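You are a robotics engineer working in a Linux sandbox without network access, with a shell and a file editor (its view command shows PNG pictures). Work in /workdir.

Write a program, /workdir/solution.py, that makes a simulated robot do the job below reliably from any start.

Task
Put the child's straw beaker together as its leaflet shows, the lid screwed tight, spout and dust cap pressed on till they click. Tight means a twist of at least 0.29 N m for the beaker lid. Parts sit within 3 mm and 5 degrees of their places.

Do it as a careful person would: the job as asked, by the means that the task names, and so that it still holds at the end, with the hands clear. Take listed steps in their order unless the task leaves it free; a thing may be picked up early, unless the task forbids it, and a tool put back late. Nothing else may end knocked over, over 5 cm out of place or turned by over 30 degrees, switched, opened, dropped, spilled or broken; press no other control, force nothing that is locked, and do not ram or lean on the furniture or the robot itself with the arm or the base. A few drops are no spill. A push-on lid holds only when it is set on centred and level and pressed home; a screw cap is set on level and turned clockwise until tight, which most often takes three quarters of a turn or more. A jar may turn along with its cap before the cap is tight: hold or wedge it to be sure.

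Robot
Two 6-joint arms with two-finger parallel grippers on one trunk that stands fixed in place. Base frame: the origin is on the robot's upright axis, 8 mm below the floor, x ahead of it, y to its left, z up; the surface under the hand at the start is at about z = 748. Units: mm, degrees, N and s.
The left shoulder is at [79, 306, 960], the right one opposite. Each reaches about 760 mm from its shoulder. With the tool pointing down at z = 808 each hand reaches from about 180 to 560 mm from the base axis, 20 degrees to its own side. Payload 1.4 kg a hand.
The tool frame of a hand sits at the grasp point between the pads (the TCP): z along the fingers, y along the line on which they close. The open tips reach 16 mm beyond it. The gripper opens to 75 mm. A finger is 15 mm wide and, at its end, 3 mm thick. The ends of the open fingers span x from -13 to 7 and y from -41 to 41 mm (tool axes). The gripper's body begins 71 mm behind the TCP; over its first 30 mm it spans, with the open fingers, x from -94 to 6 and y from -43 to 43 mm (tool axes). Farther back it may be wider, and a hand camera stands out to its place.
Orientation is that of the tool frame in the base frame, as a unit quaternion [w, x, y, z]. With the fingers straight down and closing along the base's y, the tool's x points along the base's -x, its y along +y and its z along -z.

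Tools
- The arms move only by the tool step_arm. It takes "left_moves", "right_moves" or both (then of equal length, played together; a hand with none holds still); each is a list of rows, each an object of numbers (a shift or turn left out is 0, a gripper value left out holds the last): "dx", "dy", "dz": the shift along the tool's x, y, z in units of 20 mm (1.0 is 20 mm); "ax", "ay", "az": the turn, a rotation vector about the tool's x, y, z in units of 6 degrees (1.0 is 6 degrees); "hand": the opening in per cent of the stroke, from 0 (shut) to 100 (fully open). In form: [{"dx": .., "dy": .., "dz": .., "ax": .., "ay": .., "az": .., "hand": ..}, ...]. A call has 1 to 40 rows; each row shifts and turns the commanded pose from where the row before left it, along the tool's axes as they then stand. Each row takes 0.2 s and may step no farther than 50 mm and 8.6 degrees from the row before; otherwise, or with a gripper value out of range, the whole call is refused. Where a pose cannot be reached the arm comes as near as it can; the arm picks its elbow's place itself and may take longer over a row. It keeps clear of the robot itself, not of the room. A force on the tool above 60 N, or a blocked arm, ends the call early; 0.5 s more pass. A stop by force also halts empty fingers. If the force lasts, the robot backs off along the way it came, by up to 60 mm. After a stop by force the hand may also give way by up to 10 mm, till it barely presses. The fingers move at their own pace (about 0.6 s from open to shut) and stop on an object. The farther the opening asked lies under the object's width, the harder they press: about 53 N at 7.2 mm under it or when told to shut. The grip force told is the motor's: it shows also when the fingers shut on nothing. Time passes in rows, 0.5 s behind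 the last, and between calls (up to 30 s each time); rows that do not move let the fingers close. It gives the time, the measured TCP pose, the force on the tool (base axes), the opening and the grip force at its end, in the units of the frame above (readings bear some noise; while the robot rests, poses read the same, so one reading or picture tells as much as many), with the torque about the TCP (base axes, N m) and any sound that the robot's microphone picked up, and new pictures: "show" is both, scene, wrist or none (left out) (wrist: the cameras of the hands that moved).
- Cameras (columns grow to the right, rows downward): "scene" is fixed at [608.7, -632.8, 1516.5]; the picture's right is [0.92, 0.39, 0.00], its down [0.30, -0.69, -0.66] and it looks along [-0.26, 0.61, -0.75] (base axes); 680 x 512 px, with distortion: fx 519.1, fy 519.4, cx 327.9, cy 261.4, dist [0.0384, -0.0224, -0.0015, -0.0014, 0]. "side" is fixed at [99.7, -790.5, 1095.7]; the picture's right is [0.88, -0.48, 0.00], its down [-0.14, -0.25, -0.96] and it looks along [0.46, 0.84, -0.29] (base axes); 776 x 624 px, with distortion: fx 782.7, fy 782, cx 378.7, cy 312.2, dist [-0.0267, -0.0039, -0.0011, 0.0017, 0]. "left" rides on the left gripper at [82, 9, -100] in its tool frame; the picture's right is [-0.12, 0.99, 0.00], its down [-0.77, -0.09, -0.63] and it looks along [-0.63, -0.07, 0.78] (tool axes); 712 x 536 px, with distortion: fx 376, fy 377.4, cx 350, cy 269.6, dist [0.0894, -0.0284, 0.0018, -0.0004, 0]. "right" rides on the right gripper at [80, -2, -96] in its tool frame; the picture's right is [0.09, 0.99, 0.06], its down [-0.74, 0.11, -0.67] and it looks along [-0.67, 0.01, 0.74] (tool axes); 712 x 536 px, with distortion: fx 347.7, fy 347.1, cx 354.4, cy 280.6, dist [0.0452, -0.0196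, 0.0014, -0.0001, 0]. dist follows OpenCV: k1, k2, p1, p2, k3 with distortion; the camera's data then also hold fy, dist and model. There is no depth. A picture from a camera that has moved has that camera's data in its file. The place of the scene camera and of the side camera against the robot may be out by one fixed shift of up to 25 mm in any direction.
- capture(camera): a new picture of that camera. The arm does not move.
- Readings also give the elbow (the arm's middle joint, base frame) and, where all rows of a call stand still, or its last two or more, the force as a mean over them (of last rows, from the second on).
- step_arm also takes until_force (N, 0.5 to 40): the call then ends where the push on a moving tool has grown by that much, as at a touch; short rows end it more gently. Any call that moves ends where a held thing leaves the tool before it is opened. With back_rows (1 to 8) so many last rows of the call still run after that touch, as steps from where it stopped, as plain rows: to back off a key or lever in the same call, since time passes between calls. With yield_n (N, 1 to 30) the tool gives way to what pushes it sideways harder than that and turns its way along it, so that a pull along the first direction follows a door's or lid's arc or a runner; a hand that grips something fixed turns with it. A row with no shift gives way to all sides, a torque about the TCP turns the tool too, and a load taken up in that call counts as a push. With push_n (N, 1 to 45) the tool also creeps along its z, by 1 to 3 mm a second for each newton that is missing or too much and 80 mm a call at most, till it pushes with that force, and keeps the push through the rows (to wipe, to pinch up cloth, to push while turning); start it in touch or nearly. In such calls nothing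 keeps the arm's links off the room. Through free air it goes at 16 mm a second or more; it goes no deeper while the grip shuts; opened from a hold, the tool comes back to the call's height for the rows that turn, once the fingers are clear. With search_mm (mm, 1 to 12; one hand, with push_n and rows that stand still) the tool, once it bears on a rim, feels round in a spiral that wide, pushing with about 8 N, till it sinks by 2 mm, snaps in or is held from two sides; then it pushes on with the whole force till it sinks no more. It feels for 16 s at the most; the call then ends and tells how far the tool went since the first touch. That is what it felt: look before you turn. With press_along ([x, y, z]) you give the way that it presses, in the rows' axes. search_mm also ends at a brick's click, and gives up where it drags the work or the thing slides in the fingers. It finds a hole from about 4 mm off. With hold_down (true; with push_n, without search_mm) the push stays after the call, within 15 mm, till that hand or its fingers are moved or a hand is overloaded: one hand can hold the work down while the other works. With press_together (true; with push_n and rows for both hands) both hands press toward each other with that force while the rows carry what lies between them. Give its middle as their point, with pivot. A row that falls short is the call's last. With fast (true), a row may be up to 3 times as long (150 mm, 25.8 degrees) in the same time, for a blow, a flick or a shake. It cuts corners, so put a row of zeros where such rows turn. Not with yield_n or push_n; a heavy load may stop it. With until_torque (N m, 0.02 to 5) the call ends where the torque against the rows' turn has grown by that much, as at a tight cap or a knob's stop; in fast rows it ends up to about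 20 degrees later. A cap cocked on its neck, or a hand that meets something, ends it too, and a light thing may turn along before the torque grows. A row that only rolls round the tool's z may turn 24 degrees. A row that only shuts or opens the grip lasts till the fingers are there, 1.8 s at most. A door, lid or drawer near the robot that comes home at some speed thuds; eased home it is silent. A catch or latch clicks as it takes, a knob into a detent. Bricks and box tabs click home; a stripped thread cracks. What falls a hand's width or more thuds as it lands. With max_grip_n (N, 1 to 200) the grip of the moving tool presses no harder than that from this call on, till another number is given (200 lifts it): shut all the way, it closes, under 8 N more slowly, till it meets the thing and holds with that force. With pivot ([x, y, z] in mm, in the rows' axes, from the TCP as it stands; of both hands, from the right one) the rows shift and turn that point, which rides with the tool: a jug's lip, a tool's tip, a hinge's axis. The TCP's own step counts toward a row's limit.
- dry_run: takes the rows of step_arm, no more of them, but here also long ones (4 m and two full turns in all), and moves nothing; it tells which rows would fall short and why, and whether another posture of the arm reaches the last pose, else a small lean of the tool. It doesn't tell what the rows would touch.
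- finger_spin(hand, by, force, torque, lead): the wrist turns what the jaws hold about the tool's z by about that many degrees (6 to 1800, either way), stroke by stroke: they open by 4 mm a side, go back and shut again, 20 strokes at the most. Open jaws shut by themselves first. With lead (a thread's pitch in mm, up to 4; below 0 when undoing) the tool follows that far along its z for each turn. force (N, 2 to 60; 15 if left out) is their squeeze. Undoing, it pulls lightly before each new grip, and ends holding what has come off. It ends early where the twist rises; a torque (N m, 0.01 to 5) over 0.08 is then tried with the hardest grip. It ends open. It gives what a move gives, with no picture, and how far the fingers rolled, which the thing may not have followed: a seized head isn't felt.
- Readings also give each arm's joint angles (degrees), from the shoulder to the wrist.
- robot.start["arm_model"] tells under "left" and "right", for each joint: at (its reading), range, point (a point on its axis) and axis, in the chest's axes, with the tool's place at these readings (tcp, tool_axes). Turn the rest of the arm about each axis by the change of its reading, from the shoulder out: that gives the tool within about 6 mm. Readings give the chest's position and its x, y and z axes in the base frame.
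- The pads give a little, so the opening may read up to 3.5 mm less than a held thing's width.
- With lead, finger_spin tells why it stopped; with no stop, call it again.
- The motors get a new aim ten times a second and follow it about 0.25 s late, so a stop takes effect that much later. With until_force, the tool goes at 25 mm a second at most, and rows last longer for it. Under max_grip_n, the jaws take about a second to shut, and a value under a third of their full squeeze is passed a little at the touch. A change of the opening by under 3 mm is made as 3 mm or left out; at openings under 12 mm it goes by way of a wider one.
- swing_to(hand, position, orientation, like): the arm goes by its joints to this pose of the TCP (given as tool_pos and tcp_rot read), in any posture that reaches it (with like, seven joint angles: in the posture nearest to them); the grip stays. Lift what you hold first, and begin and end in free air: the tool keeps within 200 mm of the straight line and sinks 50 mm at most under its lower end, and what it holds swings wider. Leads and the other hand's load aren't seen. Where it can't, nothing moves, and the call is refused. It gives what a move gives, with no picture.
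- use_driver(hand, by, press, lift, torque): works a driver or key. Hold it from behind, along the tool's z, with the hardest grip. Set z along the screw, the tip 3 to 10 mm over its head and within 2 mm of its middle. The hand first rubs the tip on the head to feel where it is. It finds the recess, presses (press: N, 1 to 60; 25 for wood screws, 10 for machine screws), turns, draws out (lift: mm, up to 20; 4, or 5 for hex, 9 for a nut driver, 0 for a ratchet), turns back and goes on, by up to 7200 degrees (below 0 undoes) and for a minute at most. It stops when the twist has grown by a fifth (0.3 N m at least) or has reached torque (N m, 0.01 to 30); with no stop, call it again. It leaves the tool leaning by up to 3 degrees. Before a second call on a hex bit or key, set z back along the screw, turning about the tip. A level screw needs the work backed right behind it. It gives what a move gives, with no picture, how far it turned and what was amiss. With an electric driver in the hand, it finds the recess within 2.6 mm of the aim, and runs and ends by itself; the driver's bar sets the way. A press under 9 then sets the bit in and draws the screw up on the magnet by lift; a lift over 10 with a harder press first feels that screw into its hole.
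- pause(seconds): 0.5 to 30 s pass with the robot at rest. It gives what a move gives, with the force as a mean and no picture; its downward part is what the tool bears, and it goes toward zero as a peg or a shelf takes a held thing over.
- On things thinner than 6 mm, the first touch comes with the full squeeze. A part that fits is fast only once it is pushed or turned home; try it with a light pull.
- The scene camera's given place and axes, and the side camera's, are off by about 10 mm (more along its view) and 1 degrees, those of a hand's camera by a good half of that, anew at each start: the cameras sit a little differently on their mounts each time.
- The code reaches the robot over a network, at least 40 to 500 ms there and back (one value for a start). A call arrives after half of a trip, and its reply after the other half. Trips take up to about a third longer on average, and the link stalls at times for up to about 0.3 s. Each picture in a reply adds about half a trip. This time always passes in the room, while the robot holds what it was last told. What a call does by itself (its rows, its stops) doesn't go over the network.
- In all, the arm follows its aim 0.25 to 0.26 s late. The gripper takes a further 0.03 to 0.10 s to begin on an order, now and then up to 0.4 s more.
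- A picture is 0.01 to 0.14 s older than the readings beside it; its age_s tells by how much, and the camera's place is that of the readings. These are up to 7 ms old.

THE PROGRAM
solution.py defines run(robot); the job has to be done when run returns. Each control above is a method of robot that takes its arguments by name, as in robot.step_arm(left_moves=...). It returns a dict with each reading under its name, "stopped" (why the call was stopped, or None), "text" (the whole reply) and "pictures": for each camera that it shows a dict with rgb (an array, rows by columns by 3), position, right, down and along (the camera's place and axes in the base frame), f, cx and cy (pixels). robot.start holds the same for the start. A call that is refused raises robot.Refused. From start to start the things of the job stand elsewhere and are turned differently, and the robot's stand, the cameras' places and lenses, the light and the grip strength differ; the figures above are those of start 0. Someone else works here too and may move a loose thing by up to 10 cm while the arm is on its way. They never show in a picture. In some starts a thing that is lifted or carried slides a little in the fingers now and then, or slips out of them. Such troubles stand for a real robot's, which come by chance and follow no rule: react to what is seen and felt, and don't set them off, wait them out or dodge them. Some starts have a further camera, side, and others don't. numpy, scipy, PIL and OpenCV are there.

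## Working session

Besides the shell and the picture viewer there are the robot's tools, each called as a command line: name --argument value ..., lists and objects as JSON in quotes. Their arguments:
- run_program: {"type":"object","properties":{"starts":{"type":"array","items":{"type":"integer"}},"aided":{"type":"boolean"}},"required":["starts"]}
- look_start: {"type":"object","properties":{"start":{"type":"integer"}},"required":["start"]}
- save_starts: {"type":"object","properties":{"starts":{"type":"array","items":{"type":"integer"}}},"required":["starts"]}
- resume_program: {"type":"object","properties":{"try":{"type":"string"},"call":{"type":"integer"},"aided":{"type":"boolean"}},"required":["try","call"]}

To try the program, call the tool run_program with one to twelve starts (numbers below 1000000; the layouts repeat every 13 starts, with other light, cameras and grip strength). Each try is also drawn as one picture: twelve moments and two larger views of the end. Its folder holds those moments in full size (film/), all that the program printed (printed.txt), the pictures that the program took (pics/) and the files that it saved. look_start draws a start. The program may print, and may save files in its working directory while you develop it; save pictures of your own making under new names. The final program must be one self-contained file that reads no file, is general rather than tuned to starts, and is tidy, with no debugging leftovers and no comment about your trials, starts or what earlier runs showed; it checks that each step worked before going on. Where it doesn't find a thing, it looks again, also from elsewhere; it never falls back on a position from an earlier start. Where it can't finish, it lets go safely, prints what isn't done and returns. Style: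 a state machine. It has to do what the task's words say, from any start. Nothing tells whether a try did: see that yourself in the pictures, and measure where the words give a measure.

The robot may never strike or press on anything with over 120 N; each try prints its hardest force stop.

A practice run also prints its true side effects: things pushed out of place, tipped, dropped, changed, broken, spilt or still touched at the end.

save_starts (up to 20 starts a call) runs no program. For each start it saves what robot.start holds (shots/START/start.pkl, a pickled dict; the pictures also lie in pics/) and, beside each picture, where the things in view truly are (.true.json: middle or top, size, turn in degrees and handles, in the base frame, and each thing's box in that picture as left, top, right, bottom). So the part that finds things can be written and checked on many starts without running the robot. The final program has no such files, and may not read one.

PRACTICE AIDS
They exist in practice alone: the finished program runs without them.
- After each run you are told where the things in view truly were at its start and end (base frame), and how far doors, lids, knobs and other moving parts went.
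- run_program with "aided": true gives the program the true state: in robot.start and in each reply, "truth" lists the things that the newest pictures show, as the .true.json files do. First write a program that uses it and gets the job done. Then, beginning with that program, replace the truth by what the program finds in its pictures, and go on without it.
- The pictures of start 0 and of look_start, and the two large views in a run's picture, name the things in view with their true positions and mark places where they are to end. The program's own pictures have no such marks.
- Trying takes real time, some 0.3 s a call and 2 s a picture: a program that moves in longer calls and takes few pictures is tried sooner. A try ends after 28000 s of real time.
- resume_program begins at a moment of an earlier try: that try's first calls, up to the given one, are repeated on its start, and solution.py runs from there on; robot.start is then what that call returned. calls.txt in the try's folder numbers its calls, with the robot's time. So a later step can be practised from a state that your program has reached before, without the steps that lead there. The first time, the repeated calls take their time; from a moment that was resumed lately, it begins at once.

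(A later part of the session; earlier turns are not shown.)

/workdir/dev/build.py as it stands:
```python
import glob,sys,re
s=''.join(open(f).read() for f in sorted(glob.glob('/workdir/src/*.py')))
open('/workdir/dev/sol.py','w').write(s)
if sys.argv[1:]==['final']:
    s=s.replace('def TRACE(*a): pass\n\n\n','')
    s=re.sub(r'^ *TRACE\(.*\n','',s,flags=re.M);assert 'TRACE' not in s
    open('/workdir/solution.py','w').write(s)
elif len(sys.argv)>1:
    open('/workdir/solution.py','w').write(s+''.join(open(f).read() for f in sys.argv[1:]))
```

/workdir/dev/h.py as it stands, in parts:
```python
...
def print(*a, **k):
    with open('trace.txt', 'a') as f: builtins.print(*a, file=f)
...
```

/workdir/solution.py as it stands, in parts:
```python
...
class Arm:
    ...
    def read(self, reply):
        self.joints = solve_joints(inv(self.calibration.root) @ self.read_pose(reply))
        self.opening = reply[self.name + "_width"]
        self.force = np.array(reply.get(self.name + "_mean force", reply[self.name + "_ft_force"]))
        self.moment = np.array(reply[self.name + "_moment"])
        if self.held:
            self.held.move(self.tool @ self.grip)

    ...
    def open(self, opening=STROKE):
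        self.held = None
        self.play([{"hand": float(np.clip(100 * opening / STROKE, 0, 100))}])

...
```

```bash
cd /workdir && python3 dev/build.py final && cp solution.py dev/final_064.py && awk 'length>100' solution.py | head; wc -l solution.py; grep -n "TRACE\|open(\|pickle" solution.py | head; python3 -c "import ast,sys;ast.parse(open('solution.py').read());print('ok')"; diff dev/final_049.py solution.py
```

```text
2467 solution.py
1163:            self.open(width)
1174:    def open(self, opening=STROKE):
1903:            arm.open()
1919:        arm.open()
1954:            arm.open(opening)
1957:        arm.open()
2096:        arm.open(plan.opening)
ok
535c535
<                              for height, x, lean in ((30, 54.7, 0), (53, 43, 95 * DEG))
---
>                              for height, x, lean in ((30, 54.7, 0), (53, 40.5, 95 * DEG))
552c552
<     grips=(Grip(13, 59.6),))
---
>     grips=(Grip(15, 59.6),))
866a867,871
>     @cached_property
>     def glare(self):
>         """Where the picture is burnt out, so that the edge of a white thing can't show."""
>         return cv2.erode(ramp(self.coarse(1).min(2), 240, 12), np.ones((5, 5)))
> 
907a913,914
>         if thing.model.colour == "white":
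>             self.count -= 0.75 * sample(view.glare, pixels[None]).sum()
1132,1138c1139,1150
<     def reach(self, tool, within):
<         """Comes up to a pose along the fingers and lands on it."""
<         self.glide(tool @ shift(0.7 * Z * (inv(tool) @ self.tool)[2, 3]), tool)
<         if norm(offset(self.tool, tool)[:3]) > 16:
<             raise Setback(f"the {self.name} hand has met something")
<         if (self.miss(self.calibration.joints(tool, self.sense)) > within).any():
<             self.settle(self.calibration.joints(tool), within)
---
>     def reach(self, tool, within, tries=1):
>         """Comes up to a pose along the fingers; if so many tries miss it, it settles there."""
>         way = np.array([tool @ shift(0.7 * Z * (inv(tool) @ self.tool)[2, 3]), tool])
>         for attempt in range(tries):
>             self.glide(*way)
>             error = offset(self.tool, tool)[:3]
>             if norm(error) > 16:
>                 raise Setback(f"the {self.name} hand has met something")
>             if (self.miss(self.calibration.joints(tool, self.sense)) < within).all():
>                 return
>             way = shift(-error / 2) @ way
>         self.settle(self.calibration.joints(tool), within)
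1454c1466,1471
<             yield (merit, thing.pose) if merit and -4 < self.altitude(thing) < 12 else None
---
>             yield (merit, thing.pose) if merit and self.is_plausible(thing) else None
> 
>     def is_plausible(self, thing):
>         """Whether a thing lies on the ground, and not where the leaflet's print mimics it."""
>         along, back, _ = self.leaflet.local(thing.middle)
>         return -4 < self.altitude(thing) < 12 and (abs(along) > 230 or back < -106)
1496c1513
<     def track(self, thing, views, reach=(12, 12, 3), leans=(np.eye(4),), spread=leeway(3, 2),
---
>     def track(self, thing, views, reach=(12, 12, 3), turns=(np.eye(4),), spread=leeway(3, 2),
1503,1504c1520
<         poses = [about(thing.middle, lean) @ before for lean in leans]
<         shifts = grid(*[span(distance, 1.5) for distance in reach])
---
>         poses, shifts = turns @ before, grid(*[span(distance, 1.5) for distance in reach])
1513,1516c1529,1537
<         """Finds how a thing sits in the fingers, between which it may have slid and swivelled."""
<         for reach, swivel in ((6, span(18, 3)), (15, span(90, 6))):
<             leans = turn(arm.tool[:3, 1], swivel * DEG)
<             merit = self.track(arm.held, views, [reach] * 3, leans, leeway(3, 4), GLIMPSE)
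---
>         """Finds how a thing sits in the fingers, between which it may have slid and swivelled.
> 
>         The ring may also have rolled there.
>         """
>         stages = [(6, [0], span(18, 3)), (6, span(56, 8), span(32, 8)), (15, [0], span(90, 6))]
>         pads = arm.tool @ shift(PAD)
>         for reach, rolls, swivels in stages if arm.held.model is RING else stages[::2]:
>             turns = [pads @ turn(angles) @ inv(pads) for angles in grid(rolls, swivels, [0]) * DEG]
>             merit = self.track(arm.held, views, [reach] * 3, turns, leeway(3, 4), GLIMPSE)
1792c1813
<             openings = np.unique(np.minimum(widths[i] + [10, 18, 26, 44], STROKE))[::-1]
---
>             openings = np.unique(np.minimum(widths[i] + [10, 18, 26, 36, 44], STROKE))[::-1]
1860c1881
<         self.setbacks = Counter()
---
>         self.setbacks, self.picks = Counter(), Counter()
2065c2086,2090
<         self.take(self.plan, self.plan.thing.model.squeeze)
---
>         model = self.plan.thing.model
>         self.picks[model] += 1
>         if self.picks[model] > 2 * SETBACKS:
>             raise Setback(f"taking the {model.name} again leads nowhere")
>         self.take(self.plan, model.squeeze)
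2072c2097,2100
<         arm.reach(thing.pose @ plan.grasp, (1.8, 1.2))
---
>         if thing.model is RING:  # the shake of settling would topple it
>             arm.reach(thing.pose @ plan.grasp, (3, 2.5), tries=5)
>         else:
>             arm.reach(thing.pose @ plan.grasp, (1.8, 1.2))
2248c2276
<         arm, grasp = self.over(height + 2, width, rolls=span(90, 30) * DEG)
---
>         arm, grasp = self.over(height + LID.proud, width, rolls=span(90, 30) * DEG)
```

run_program --starts '[61,62,63,64,65,66,67,68,69,70,71,72]'

```text
start 61: the program ran to its end; ended at 1519 s after 625 calls; force stops 0; side effects: none; picture: runs/064_start61/film.png
truly, at the start (base frame, mm): straw beaker body middle [430.0, 206.0, 788.0], turned -175.0 degrees; handle ring middle [476.0, 503.0, 770.0], turned 8.0 degrees; fruit strainer middle [501.0, -161.0, 771.0], turned 136.0 degrees; sealing ring middle [299.0, 380.0, 758.0], turned -100.0 degrees; straw middle [518.0, -103.0, 805.0], turned -140.0 degrees; beaker lid middle [576.0, -7.0, 761.0], turned -134.0 degrees; spout middle [454.0, -231.0, 748.0], turned 52.0 degrees; dust cap middle [294.0, 552.0, 770.0], turned -104.0 degrees; drying board middle [353.0, 451.0, 772.0], turned -82.0 degrees; straw board middle [444.0, -39.0, 761.0], turned -76.0 degrees
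truly, at the end (base frame, mm): straw beaker body middle [307.0, 116.0, 788.0], turned -21.0 degrees; handle ring middle [307.0, 116.0, 794.0], turned 110.0 degrees; fruit strainer middle [307.0, 117.0, 814.0], turned 6.0 degrees; sealing ring middle [306.0, 117.0, 840.0], turned 114.0 degrees; straw middle [307.0, 115.0, 809.0], turned -96.0 degrees; beaker lid middle [307.0, 116.0, 841.0], turned -108.0 degrees; spout middle [307.0, 116.0, 872.0], turned -46.0 degrees; dust cap middle [307.0, 116.0, 875.0], turned 72.0 degrees; drying board middle [353.0, 451.0, 772.0], turned -82.0 degrees
The beaker is put together.

start 62: the program ran to its end; ended at 1384 s after 538 calls; force stops 0; side effects: none; picture: runs/064_start62/film.png
truly, at the start (base frame, mm): straw beaker body middle [486.0, 47.0, 778.0], turned -67.0 degrees; handle ring middle [554.0, 395.0, 762.0], turned -167.0 degrees; fruit strainer middle [357.0, 414.0, 764.0], turned 174.0 degrees; sealing ring middle [405.0, 254.0, 752.0], turned 115.0 degrees; straw middle [576.0, -197.0, 794.0], turned 40.0 degrees; beaker lid middle [509.0, -119.0, 754.0], turned 91.0 degrees; spout middle [419.0, -99.0, 751.0], turned -30.0 degrees; dust cap middle [576.0, -254.0, 763.0], turned -115.0 degrees; drying board middle [459.0, 312.0, 764.0], turned -88.0 degrees; straw board middle [490.0, -171.0, 755.0], turned -75.0 degrees
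truly, at the end (base frame, mm): straw beaker body middle [379.0, 29.0, 778.0], turned 25.0 degrees; handle ring middle [378.0, 29.0, 784.0], turned -100.0 degrees; fruit strainer middle [379.0, 28.0, 802.0], turned 145.0 degrees; sealing ring middle [379.0, 29.0, 825.0], turned -154.0 degrees; straw middle [379.0, 29.0, 797.0], turned 98.0 degrees; beaker lid middle [379.0, 29.0, 826.0], turned 81.0 degrees; spout middle [379.0, 29.0, 853.0], turned -90.0 degrees; dust cap middle [379.0, 29.0, 856.0], turned -66.0 degrees; drying board middle [459.0, 312.0, 764.0], turned -88.0 degrees; straw board middle [490.0, -171.0, 755.0], turned -75.0 degrees
PICK: the beaker body isn't seen where it should be
The beaker is put together.

start 63: the program ran to its end; ended at 1374 s after 651 calls; force stops 0; side effects: none; picture: runs/064_start63/film.png
truly, at the start (base frame, mm): straw beaker body middle [468.0, -88.0, 780.0], turned 2.0 degrees; handle ring middle [560.0, 241.0, 764.0], turned 142.0 degrees; fruit strainer middle [394.0, 143.0, 765.0], turned 78.0 degrees; sealing ring middle [439.0, 81.0, 753.0], turned -150.0 degrees; straw middle [515.0, -437.0, 796.0], turned -108.0 degrees; beaker lid middle [388.0, -464.0, 756.0], turned -158.0 degrees; spout middle [563.0, -388.0, 752.0], turned -127.0 degrees; dust cap middle [326.0, -226.0, 756.0], turned -117.0 degrees; drying board middle [500.0, 136.0, 765.0], turned -93.0 degrees; straw board middle [482.0, -353.0, 756.0], turned -99.0 degrees
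truly, at the end (base frame, mm): straw beaker body middle [396.0, -45.0, 780.0], turned 148.0 degrees; handle ring middle [395.0, -45.0, 786.0], turned -110.0 degrees; fruit strainer middle [396.0, -45.0, 805.0], turned -154.0 degrees; sealing ring middle [396.0, -45.0, 828.0], turned -24.0 degrees; straw middle [395.0, -45.0, 799.0], turned -60.0 degrees; beaker lid middle [396.0, -45.0, 829.0], turned -98.0 degrees; spout middle [395.0, -45.0, 857.0], turned -97.0 degrees; dust cap middle [395.0, -45.0, 860.0], turned 108.0 degrees; straw board middle [482.0, -353.0, 756.0], turned -99.0 degrees; drying board middle [499.0, 135.0, 765.0], turned -93.0 degrees
The beaker is put together.

start 64: the program ran to its end; ended at 1212 s after 503 calls; force stops 0; side effects: none; picture: runs/064_start64/film.png
truly, at the start (base frame, mm): straw beaker body middle [498.0, -88.0, 782.0], turned 66.0 degrees; handle ring middle [659.0, 177.0, 766.0], turned -5.0 degrees; fruit strainer middle [509.0, 273.0, 767.0], turned -104.0 degrees; sealing ring middle [462.0, 117.0, 755.0], turned -13.0 degrees; straw middle [525.0, -378.0, 797.0], turned -25.0 degrees; beaker lid middle [375.0, -370.0, 757.0], turned -168.0 degrees; spout middle [422.0, -321.0, 754.0], turned -21.0 degrees; dust cap middle [458.0, -485.0, 758.0], turned 0.0 degrees; straw board middle [493.0, -318.0, 758.0], turned -111.0 degrees; drying board middle [529.0, 162.0, 767.0], turned -101.0 degrees
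truly, at the end (base frame, mm): straw beaker body middle [404.0, -64.0, 782.0], turned -134.0 degrees; handle ring middle [404.0, -65.0, 787.0], turned 136.0 degrees; fruit strainer middle [403.0, -65.0, 806.0], turned 1.0 degrees; sealing ring middle [404.0, -64.0, 829.0], turned 107.0 degrees; straw middle [404.0, -64.0, 801.0], turned 18.0 degrees; beaker lid middle [404.0, -64.0, 830.0], turned -120.0 degrees; spout middle [404.0, -64.0, 858.0], turned -155.0 degrees; dust cap middle [404.0, -64.0, 861.0], turned 54.0 degrees; straw board middle [493.0, -318.0, 758.0], turned -111.0 degrees; drying board middle [529.0, 162.0, 767.0], turned -101.0 degrees
The beaker is put together.

start 65: the program ran to its end; ended at 1263 s after 571 calls; force stops 0; side effects: none; picture: runs/064_start65/film.png
truly, at the start (base frame, mm): straw beaker body middle [475.0, -127.0, 796.0], turned 126.0 degrees; handle ring middle [658.0, 188.0, 780.0], turned -46.0 degrees; fruit strainer middle [485.0, 274.0, 781.0], turned -95.0 degrees; sealing ring middle [471.0, 101.0, 769.0], turned 69.0 degrees; straw middle [499.0, -405.0, 812.0], turned -123.0 degrees; beaker lid middle [545.0, -368.0, 772.0], turned 174.0 degrees; spout middle [363.0, -318.0, 768.0], turned -29.0 degrees; dust cap middle [276.0, -328.0, 772.0], turned 77.0 degrees; straw board middle [436.0, -343.0, 772.0], turned -100.0 degrees; drying board middle [534.0, 155.0, 782.0], turned -95.0 degrees
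truly, at the end (base frame, mm): straw beaker body middle [394.0, -47.0, 796.0], turned -69.0 degrees; handle ring middle [395.0, -47.0, 802.0], turned 78.0 degrees; fruit strainer middle [395.0, -47.0, 821.0], turned 18.0 degrees; sealing ring middle [395.0, -47.0, 845.0], turned -157.0 degrees; straw middle [395.0, -47.0, 816.0], turned -62.0 degrees; beaker lid middle [394.0, -47.0, 846.0], turned -124.0 degrees; spout middle [394.0, -47.0, 874.0], turned -89.0 degrees; dust cap middle [394.0, -47.0, 877.0], turned -15.0 degrees; straw board middle [436.0, -343.0, 772.0], turned -100.0 degrees; drying board middle [534.0, 155.0, 782.0], turned -94.0 degrees
The beaker is put together.

start 66: the program ran to its end; ended at 1369 s after 587 calls; force stops 0; side effects: none; picture: runs/064_start66/film.png
truly, at the start (base frame, mm): straw beaker body middle [533.0, 94.0, 784.0], turned 95.0 degrees; handle ring middle [554.0, 318.0, 758.0], turned 162.0 degrees; fruit strainer middle [449.0, 391.0, 768.0], turned 0.0 degrees; sealing ring middle [390.0, 238.0, 755.0], turned 120.0 degrees; straw middle [575.0, -229.0, 801.0], turned 88.0 degrees; beaker lid middle [478.0, -265.0, 757.0], turned 87.0 degrees; spout middle [429.0, -416.0, 745.0], turned 103.0 degrees; dust cap middle [390.0, -270.0, 767.0], turned 41.0 degrees; straw board middle [482.0, -197.0, 758.0], turned -80.0 degrees; drying board middle [451.0, 303.0, 768.0], turned -88.0 degrees
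truly, at the end (base frame, mm): straw beaker body middle [354.0, 0.0, 784.0], turned 142.0 degrees; handle ring middle [355.0, 2.0, 790.0], turned 142.0 degrees; fruit strainer middle [355.0, 1.0, 811.0], turned 74.0 degrees; sealing ring middle [354.0, 1.0, 836.0], turned 165.0 degrees; straw middle [354.0, 1.0, 805.0], turned 91.0 degrees; beaker lid middle [354.0, 0.0, 837.0], turned -111.0 degrees; spout middle [354.0, 0.0, 868.0], turned -115.0 degrees; dust cap middle [354.0, 0.0, 871.0], turned 82.0 degrees; drying board middle [451.0, 303.0, 768.0], turned -88.0 degrees; straw board middle [482.0, -197.0, 758.0], turned -80.0 degrees
The beaker is put together.

start 67: the program ran to its end; ended at 2352 s after 1323 calls; force stops 0; side effects: none; picture: runs/064_start67/film.png
truly, at the start (base frame, mm): straw beaker body middle [494.0, -74.0, 786.0], turned 86.0 degrees; handle ring middle [589.0, 243.0, 770.0], turned -52.0 degrees; fruit strainer middle [434.0, 163.0, 771.0], turned 42.0 degrees; sealing ring middle [490.0, 72.0, 759.0], turned -101.0 degrees; straw middle [550.0, -395.0, 802.0], turned 61.0 degrees; beaker lid middle [361.0, -434.0, 758.0], turned -118.0 degrees; spout middle [579.0, -295.0, 758.0], turned -107.0 degrees; dust cap middle [375.0, -326.0, 770.0], turned -55.0 degrees; straw board middle [500.0, -352.0, 762.0], turned -77.0 degrees; drying board middle [545.0, 133.0, 772.0], turned -87.0 degrees
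truly, at the end (base frame, mm): straw beaker body middle [424.0, -56.0, 786.0], turned 74.0 degrees; handle ring middle [424.0, -56.0, 792.0], turned -117.0 degrees; fruit strainer middle [424.0, -57.0, 811.0], turned 14.0 degrees; sealing ring middle [510.0, -161.0, 744.0], turned -119.0 degrees; straw middle [550.0, -395.0, 802.0], turned 61.0 degrees; beaker lid middle [361.0, -434.0, 758.0], turned -118.0 degrees; spout middle [579.0, -295.0, 758.0], turned -107.0 degrees; dust cap middle [375.0, -326.0, 770.0], turned -55.0 degrees; straw board middle [500.0, -352.0, 762.0], turned -77.0 degrees
SET_ON: the sealing ring doesn't go on
SET_ON: the sealing ring doesn't go on
SET_ON: the sealing ring doesn't go on
SET_ON: the sealing ring doesn't go on
SET_ON: the sealing ring doesn't go on
SET_ON: the sealing ring doesn't go on
SET_ON: the sealing ring doesn't go on
Not done: the sealing ring isn't fitted; the lid isn't fitted; the straw isn't fitted; the spout isn't fitted; the dust cap isn't fitted

start 68: the program ran to its end; ended at 1635 s after 633 calls; force stops 0; side effects: none; picture: runs/064_start68/film.png
truly, at the start (base frame, mm): straw beaker body middle [489.0, -75.0, 781.0], turned -26.0 degrees; handle ring middle [586.0, 256.0, 769.0], turned -165.0 degrees; fruit strainer middle [495.0, 359.0, 755.0], turned 147.0 degrees; sealing ring middle [433.0, 144.0, 755.0], turned -70.0 degrees; straw middle [534.0, -358.0, 797.0], turned -160.0 degrees; beaker lid middle [346.0, -265.0, 757.0], turned 71.0 degrees; spout middle [600.0, -253.0, 746.0], turned -141.0 degrees; dust cap middle [578.0, -302.0, 766.0], turned -96.0 degrees; straw board middle [481.0, -335.0, 758.0], turned -77.0 degrees; drying board middle [503.0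, 185.0, 767.0], turned -104.0 degrees
truly, at the end (base frame, mm): straw beaker body middle [388.0, -39.0, 781.0], turned -41.0 degrees; handle ring middle [387.0, -39.0, 787.0], turned 104.0 degrees; straw middle [387.0, -39.0, 801.0], turned -117.0 degrees; beaker lid middle [388.0, -39.0, 830.0], turned -179.0 degrees; spout middle [388.0, -39.0, 858.0], turned -106.0 degrees; dust cap middle [388.0, -39.0, 861.0], turned -53.0 degrees; straw board middle [480.0, -335.0, 758.0], turned -77.0 degrees; drying board middle [503.0, 185.0, 767.0], turned -104.0 degrees
SCREW: the beaker body isn't seen where it should be
The beaker is put together.

start 69: the program ran to its end; ended at 1246 s after 479 calls; force stops 0; side effects: none; picture: runs/064_start69/film.png
truly, at the start (base frame, mm): straw beaker body middle [520.0, -122.0, 787.0], turned 117.0 degrees; handle ring middle [718.0, 142.0, 775.0], turned -97.0 degrees; fruit strainer middle [643.0, 196.0, 773.0], turned 91.0 degrees; sealing ring middle [535.0, 86.0, 761.0], turned 52.0 degrees; straw middle [476.0, -437.0, 802.0], turned 78.0 degrees; beaker lid middle [562.0, -372.0, 764.0], turned 90.0 degrees; spout middle [491.0, -354.0, 759.0], turned 75.0 degrees; dust cap middle [358.0, -314.0, 772.0], turned -15.0 degrees; straw board middle [460.0, -371.0, 764.0], turned -114.0 degrees
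truly, at the end (base frame, mm): straw beaker body middle [432.0, -116.0, 787.0], turned -75.0 degrees; handle ring middle [432.0, -117.0, 793.0], turned 2.0 degrees; fruit strainer middle [432.0, -116.0, 811.0], turned -147.0 degrees; sealing ring middle [432.0, -116.0, 834.0], turned -171.0 degrees; straw middle [432.0, -117.0, 806.0], turned 126.0 degrees; beaker lid middle [432.0, -116.0, 834.0], turned 121.0 degrees; spout middle [432.0, -116.0, 862.0], turned -96.0 degrees; dust cap middle [432.0, -116.0, 865.0], turned 20.0 degrees; straw board middle [460.0, -371.0, 764.0], turned -114.0 degrees
The beaker is put together.

start 70: the program ran to its end; ended at 1257 s after 505 calls; force stops 0; side effects: none; picture: runs/064_start70/film.png
truly, at the start (base frame, mm): straw beaker body middle [507.0, 28.0, 793.0], turned 53.0 degrees; handle ring middle [612.0, 294.0, 767.0], turned -7.0 degrees; fruit strainer middle [398.0, 316.0, 776.0], turned -15.0 degrees; sealing ring middle [475.0, 143.0, 763.0], turned -30.0 degrees; straw middle [627.0, -317.0, 810.0], turned 20.0 degrees; beaker lid middle [443.0, -158.0, 766.0], turned 115.0 degrees; spout middle [585.0, -391.0, 762.0], turned 15.0 degrees; dust cap middle [458.0, -364.0, 775.0], turned 61.0 degrees; drying board middle [528.0, 215.0, 777.0], turned -81.0 degrees
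truly, at the end (base frame, mm): straw beaker body middle [428.0, -103.0, 793.0], turned -44.0 degrees; handle ring middle [428.0, -104.0, 799.0], turned 81.0 degrees; fruit strainer middle [429.0, -104.0, 819.0], turned -159.0 degrees; sealing ring middle [428.0, -104.0, 845.0], turned -149.0 degrees; straw middle [428.0, -104.0, 814.0], turned 92.0 degrees; beaker lid middle [428.0, -103.0, 846.0], turned 107.0 degrees; spout middle [428.0, -103.0, 877.0], turned -42.0 degrees; dust cap middle [428.0, -103.0, 880.0], turned 103.0 degrees; straw board middle [549.0, -277.0, 766.0], turned -85.0 degrees; drying board middle [528.0, 215.0, 777.0], turned -81.0 degrees
The beaker is put together.

start 71: the program ran to its end; ended at 1312 s after 589 calls; force stops 0; side effects: none; picture: runs/064_start71/film.png
truly, at the start (base frame, mm): straw beaker body middle [497.0, -83.0, 784.0], turned -50.0 degrees; handle ring middle [392.0, 235.0, 768.0], turned -15.0 degrees; fruit strainer middle [423.0, 300.0, 769.0], turned 25.0 degrees; sealing ring middle [412.0, 143.0, 756.0], turned 128.0 degrees; straw middle [491.0, -385.0, 801.0], turned 165.0 degrees; beaker lid middle [466.0, -285.0, 759.0], turned -108.0 degrees; spout middle [531.0, -350.0, 755.0], turned 165.0 degrees; dust cap middle [352.0, -369.0, 768.0], turned 134.0 degrees; straw board middle [450.0, -334.0, 759.0], turned -95.0 degrees; drying board middle [486.0, 184.0, 769.0], turned -106.0 degrees
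truly, at the end (base frame, mm): straw beaker body middle [363.0, -9.0, 784.0], turned 93.0 degrees; handle ring middle [364.0, -9.0, 790.0], turned 63.0 degrees; fruit strainer middle [363.0, -8.0, 809.0], turned 172.0 degrees; sealing ring middle [363.0, -8.0, 834.0], turned -87.0 degrees; straw middle [363.0, -8.0, 804.0], turned -137.0 degrees; beaker lid middle [363.0, -9.0, 835.0], turned -106.0 degrees; spout middle [363.0, -9.0, 863.0], turned -143.0 degrees; dust cap middle [363.0, -9.0, 867.0], turned -179.0 degrees; straw board middle [450.0, -334.0, 759.0], turned -95.0 degrees; drying board middle [486.0, 184.0, 769.0], turned -106.0 degrees
PICK: the beaker body isn't seen where it should be
The beaker is put together.

start 72: the program ran to its end; ended at 1435 s after 631 calls; force stops 0; side effects: none; picture: runs/064_start72/film.png
truly, at the start (base frame, mm): straw beaker body middle [471.0, 115.0, 791.0], turned -128.0 degrees; handle ring middle [525.0, 367.0, 767.0], turned -174.0 degrees; fruit strainer middle [446.0, 455.0, 776.0], turned 40.0 degrees; sealing ring middle [376.0, 287.0, 764.0], turned -136.0 degrees; straw middle [565.0, -189.0, 807.0], turned 160.0 degrees; beaker lid middle [591.0, -44.0, 767.0], turned -160.0 degrees; spout middle [516.0, -143.0, 763.0], turned -50.0 degrees; dust cap middle [491.0, -251.0, 775.0], turned 176.0 degrees; drying board middle [439.0, 342.0, 777.0], turned -94.0 degrees; straw board middle [489.0, -135.0, 767.0], turned -90.0 degrees
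truly, at the end (base frame, mm): straw beaker body middle [365.0, 36.0, 791.0], turned 116.0 degrees; handle ring middle [365.0, 36.0, 797.0], turned -14.0 degrees; fruit strainer middle [364.0, 36.0, 816.0], turned -169.0 degrees; sealing ring middle [364.0, 36.0, 840.0], turned 87.0 degrees; straw middle [364.0, 36.0, 811.0], turned 170.0 degrees; beaker lid middle [365.0, 36.0, 841.0], turned -156.0 degrees; spout middle [365.0, 36.0, 869.0], turned -67.0 degrees; dust cap middle [365.0, 36.0, 873.0], turned -154.0 degrees; drying board middle [434.0, 345.0, 777.0], turned -93.0 degrees; straw board middle [489.0, -135.0, 767.0], turned -90.0 degrees
PICK: the lid isn't seen where it should be
The beaker is put together.
```

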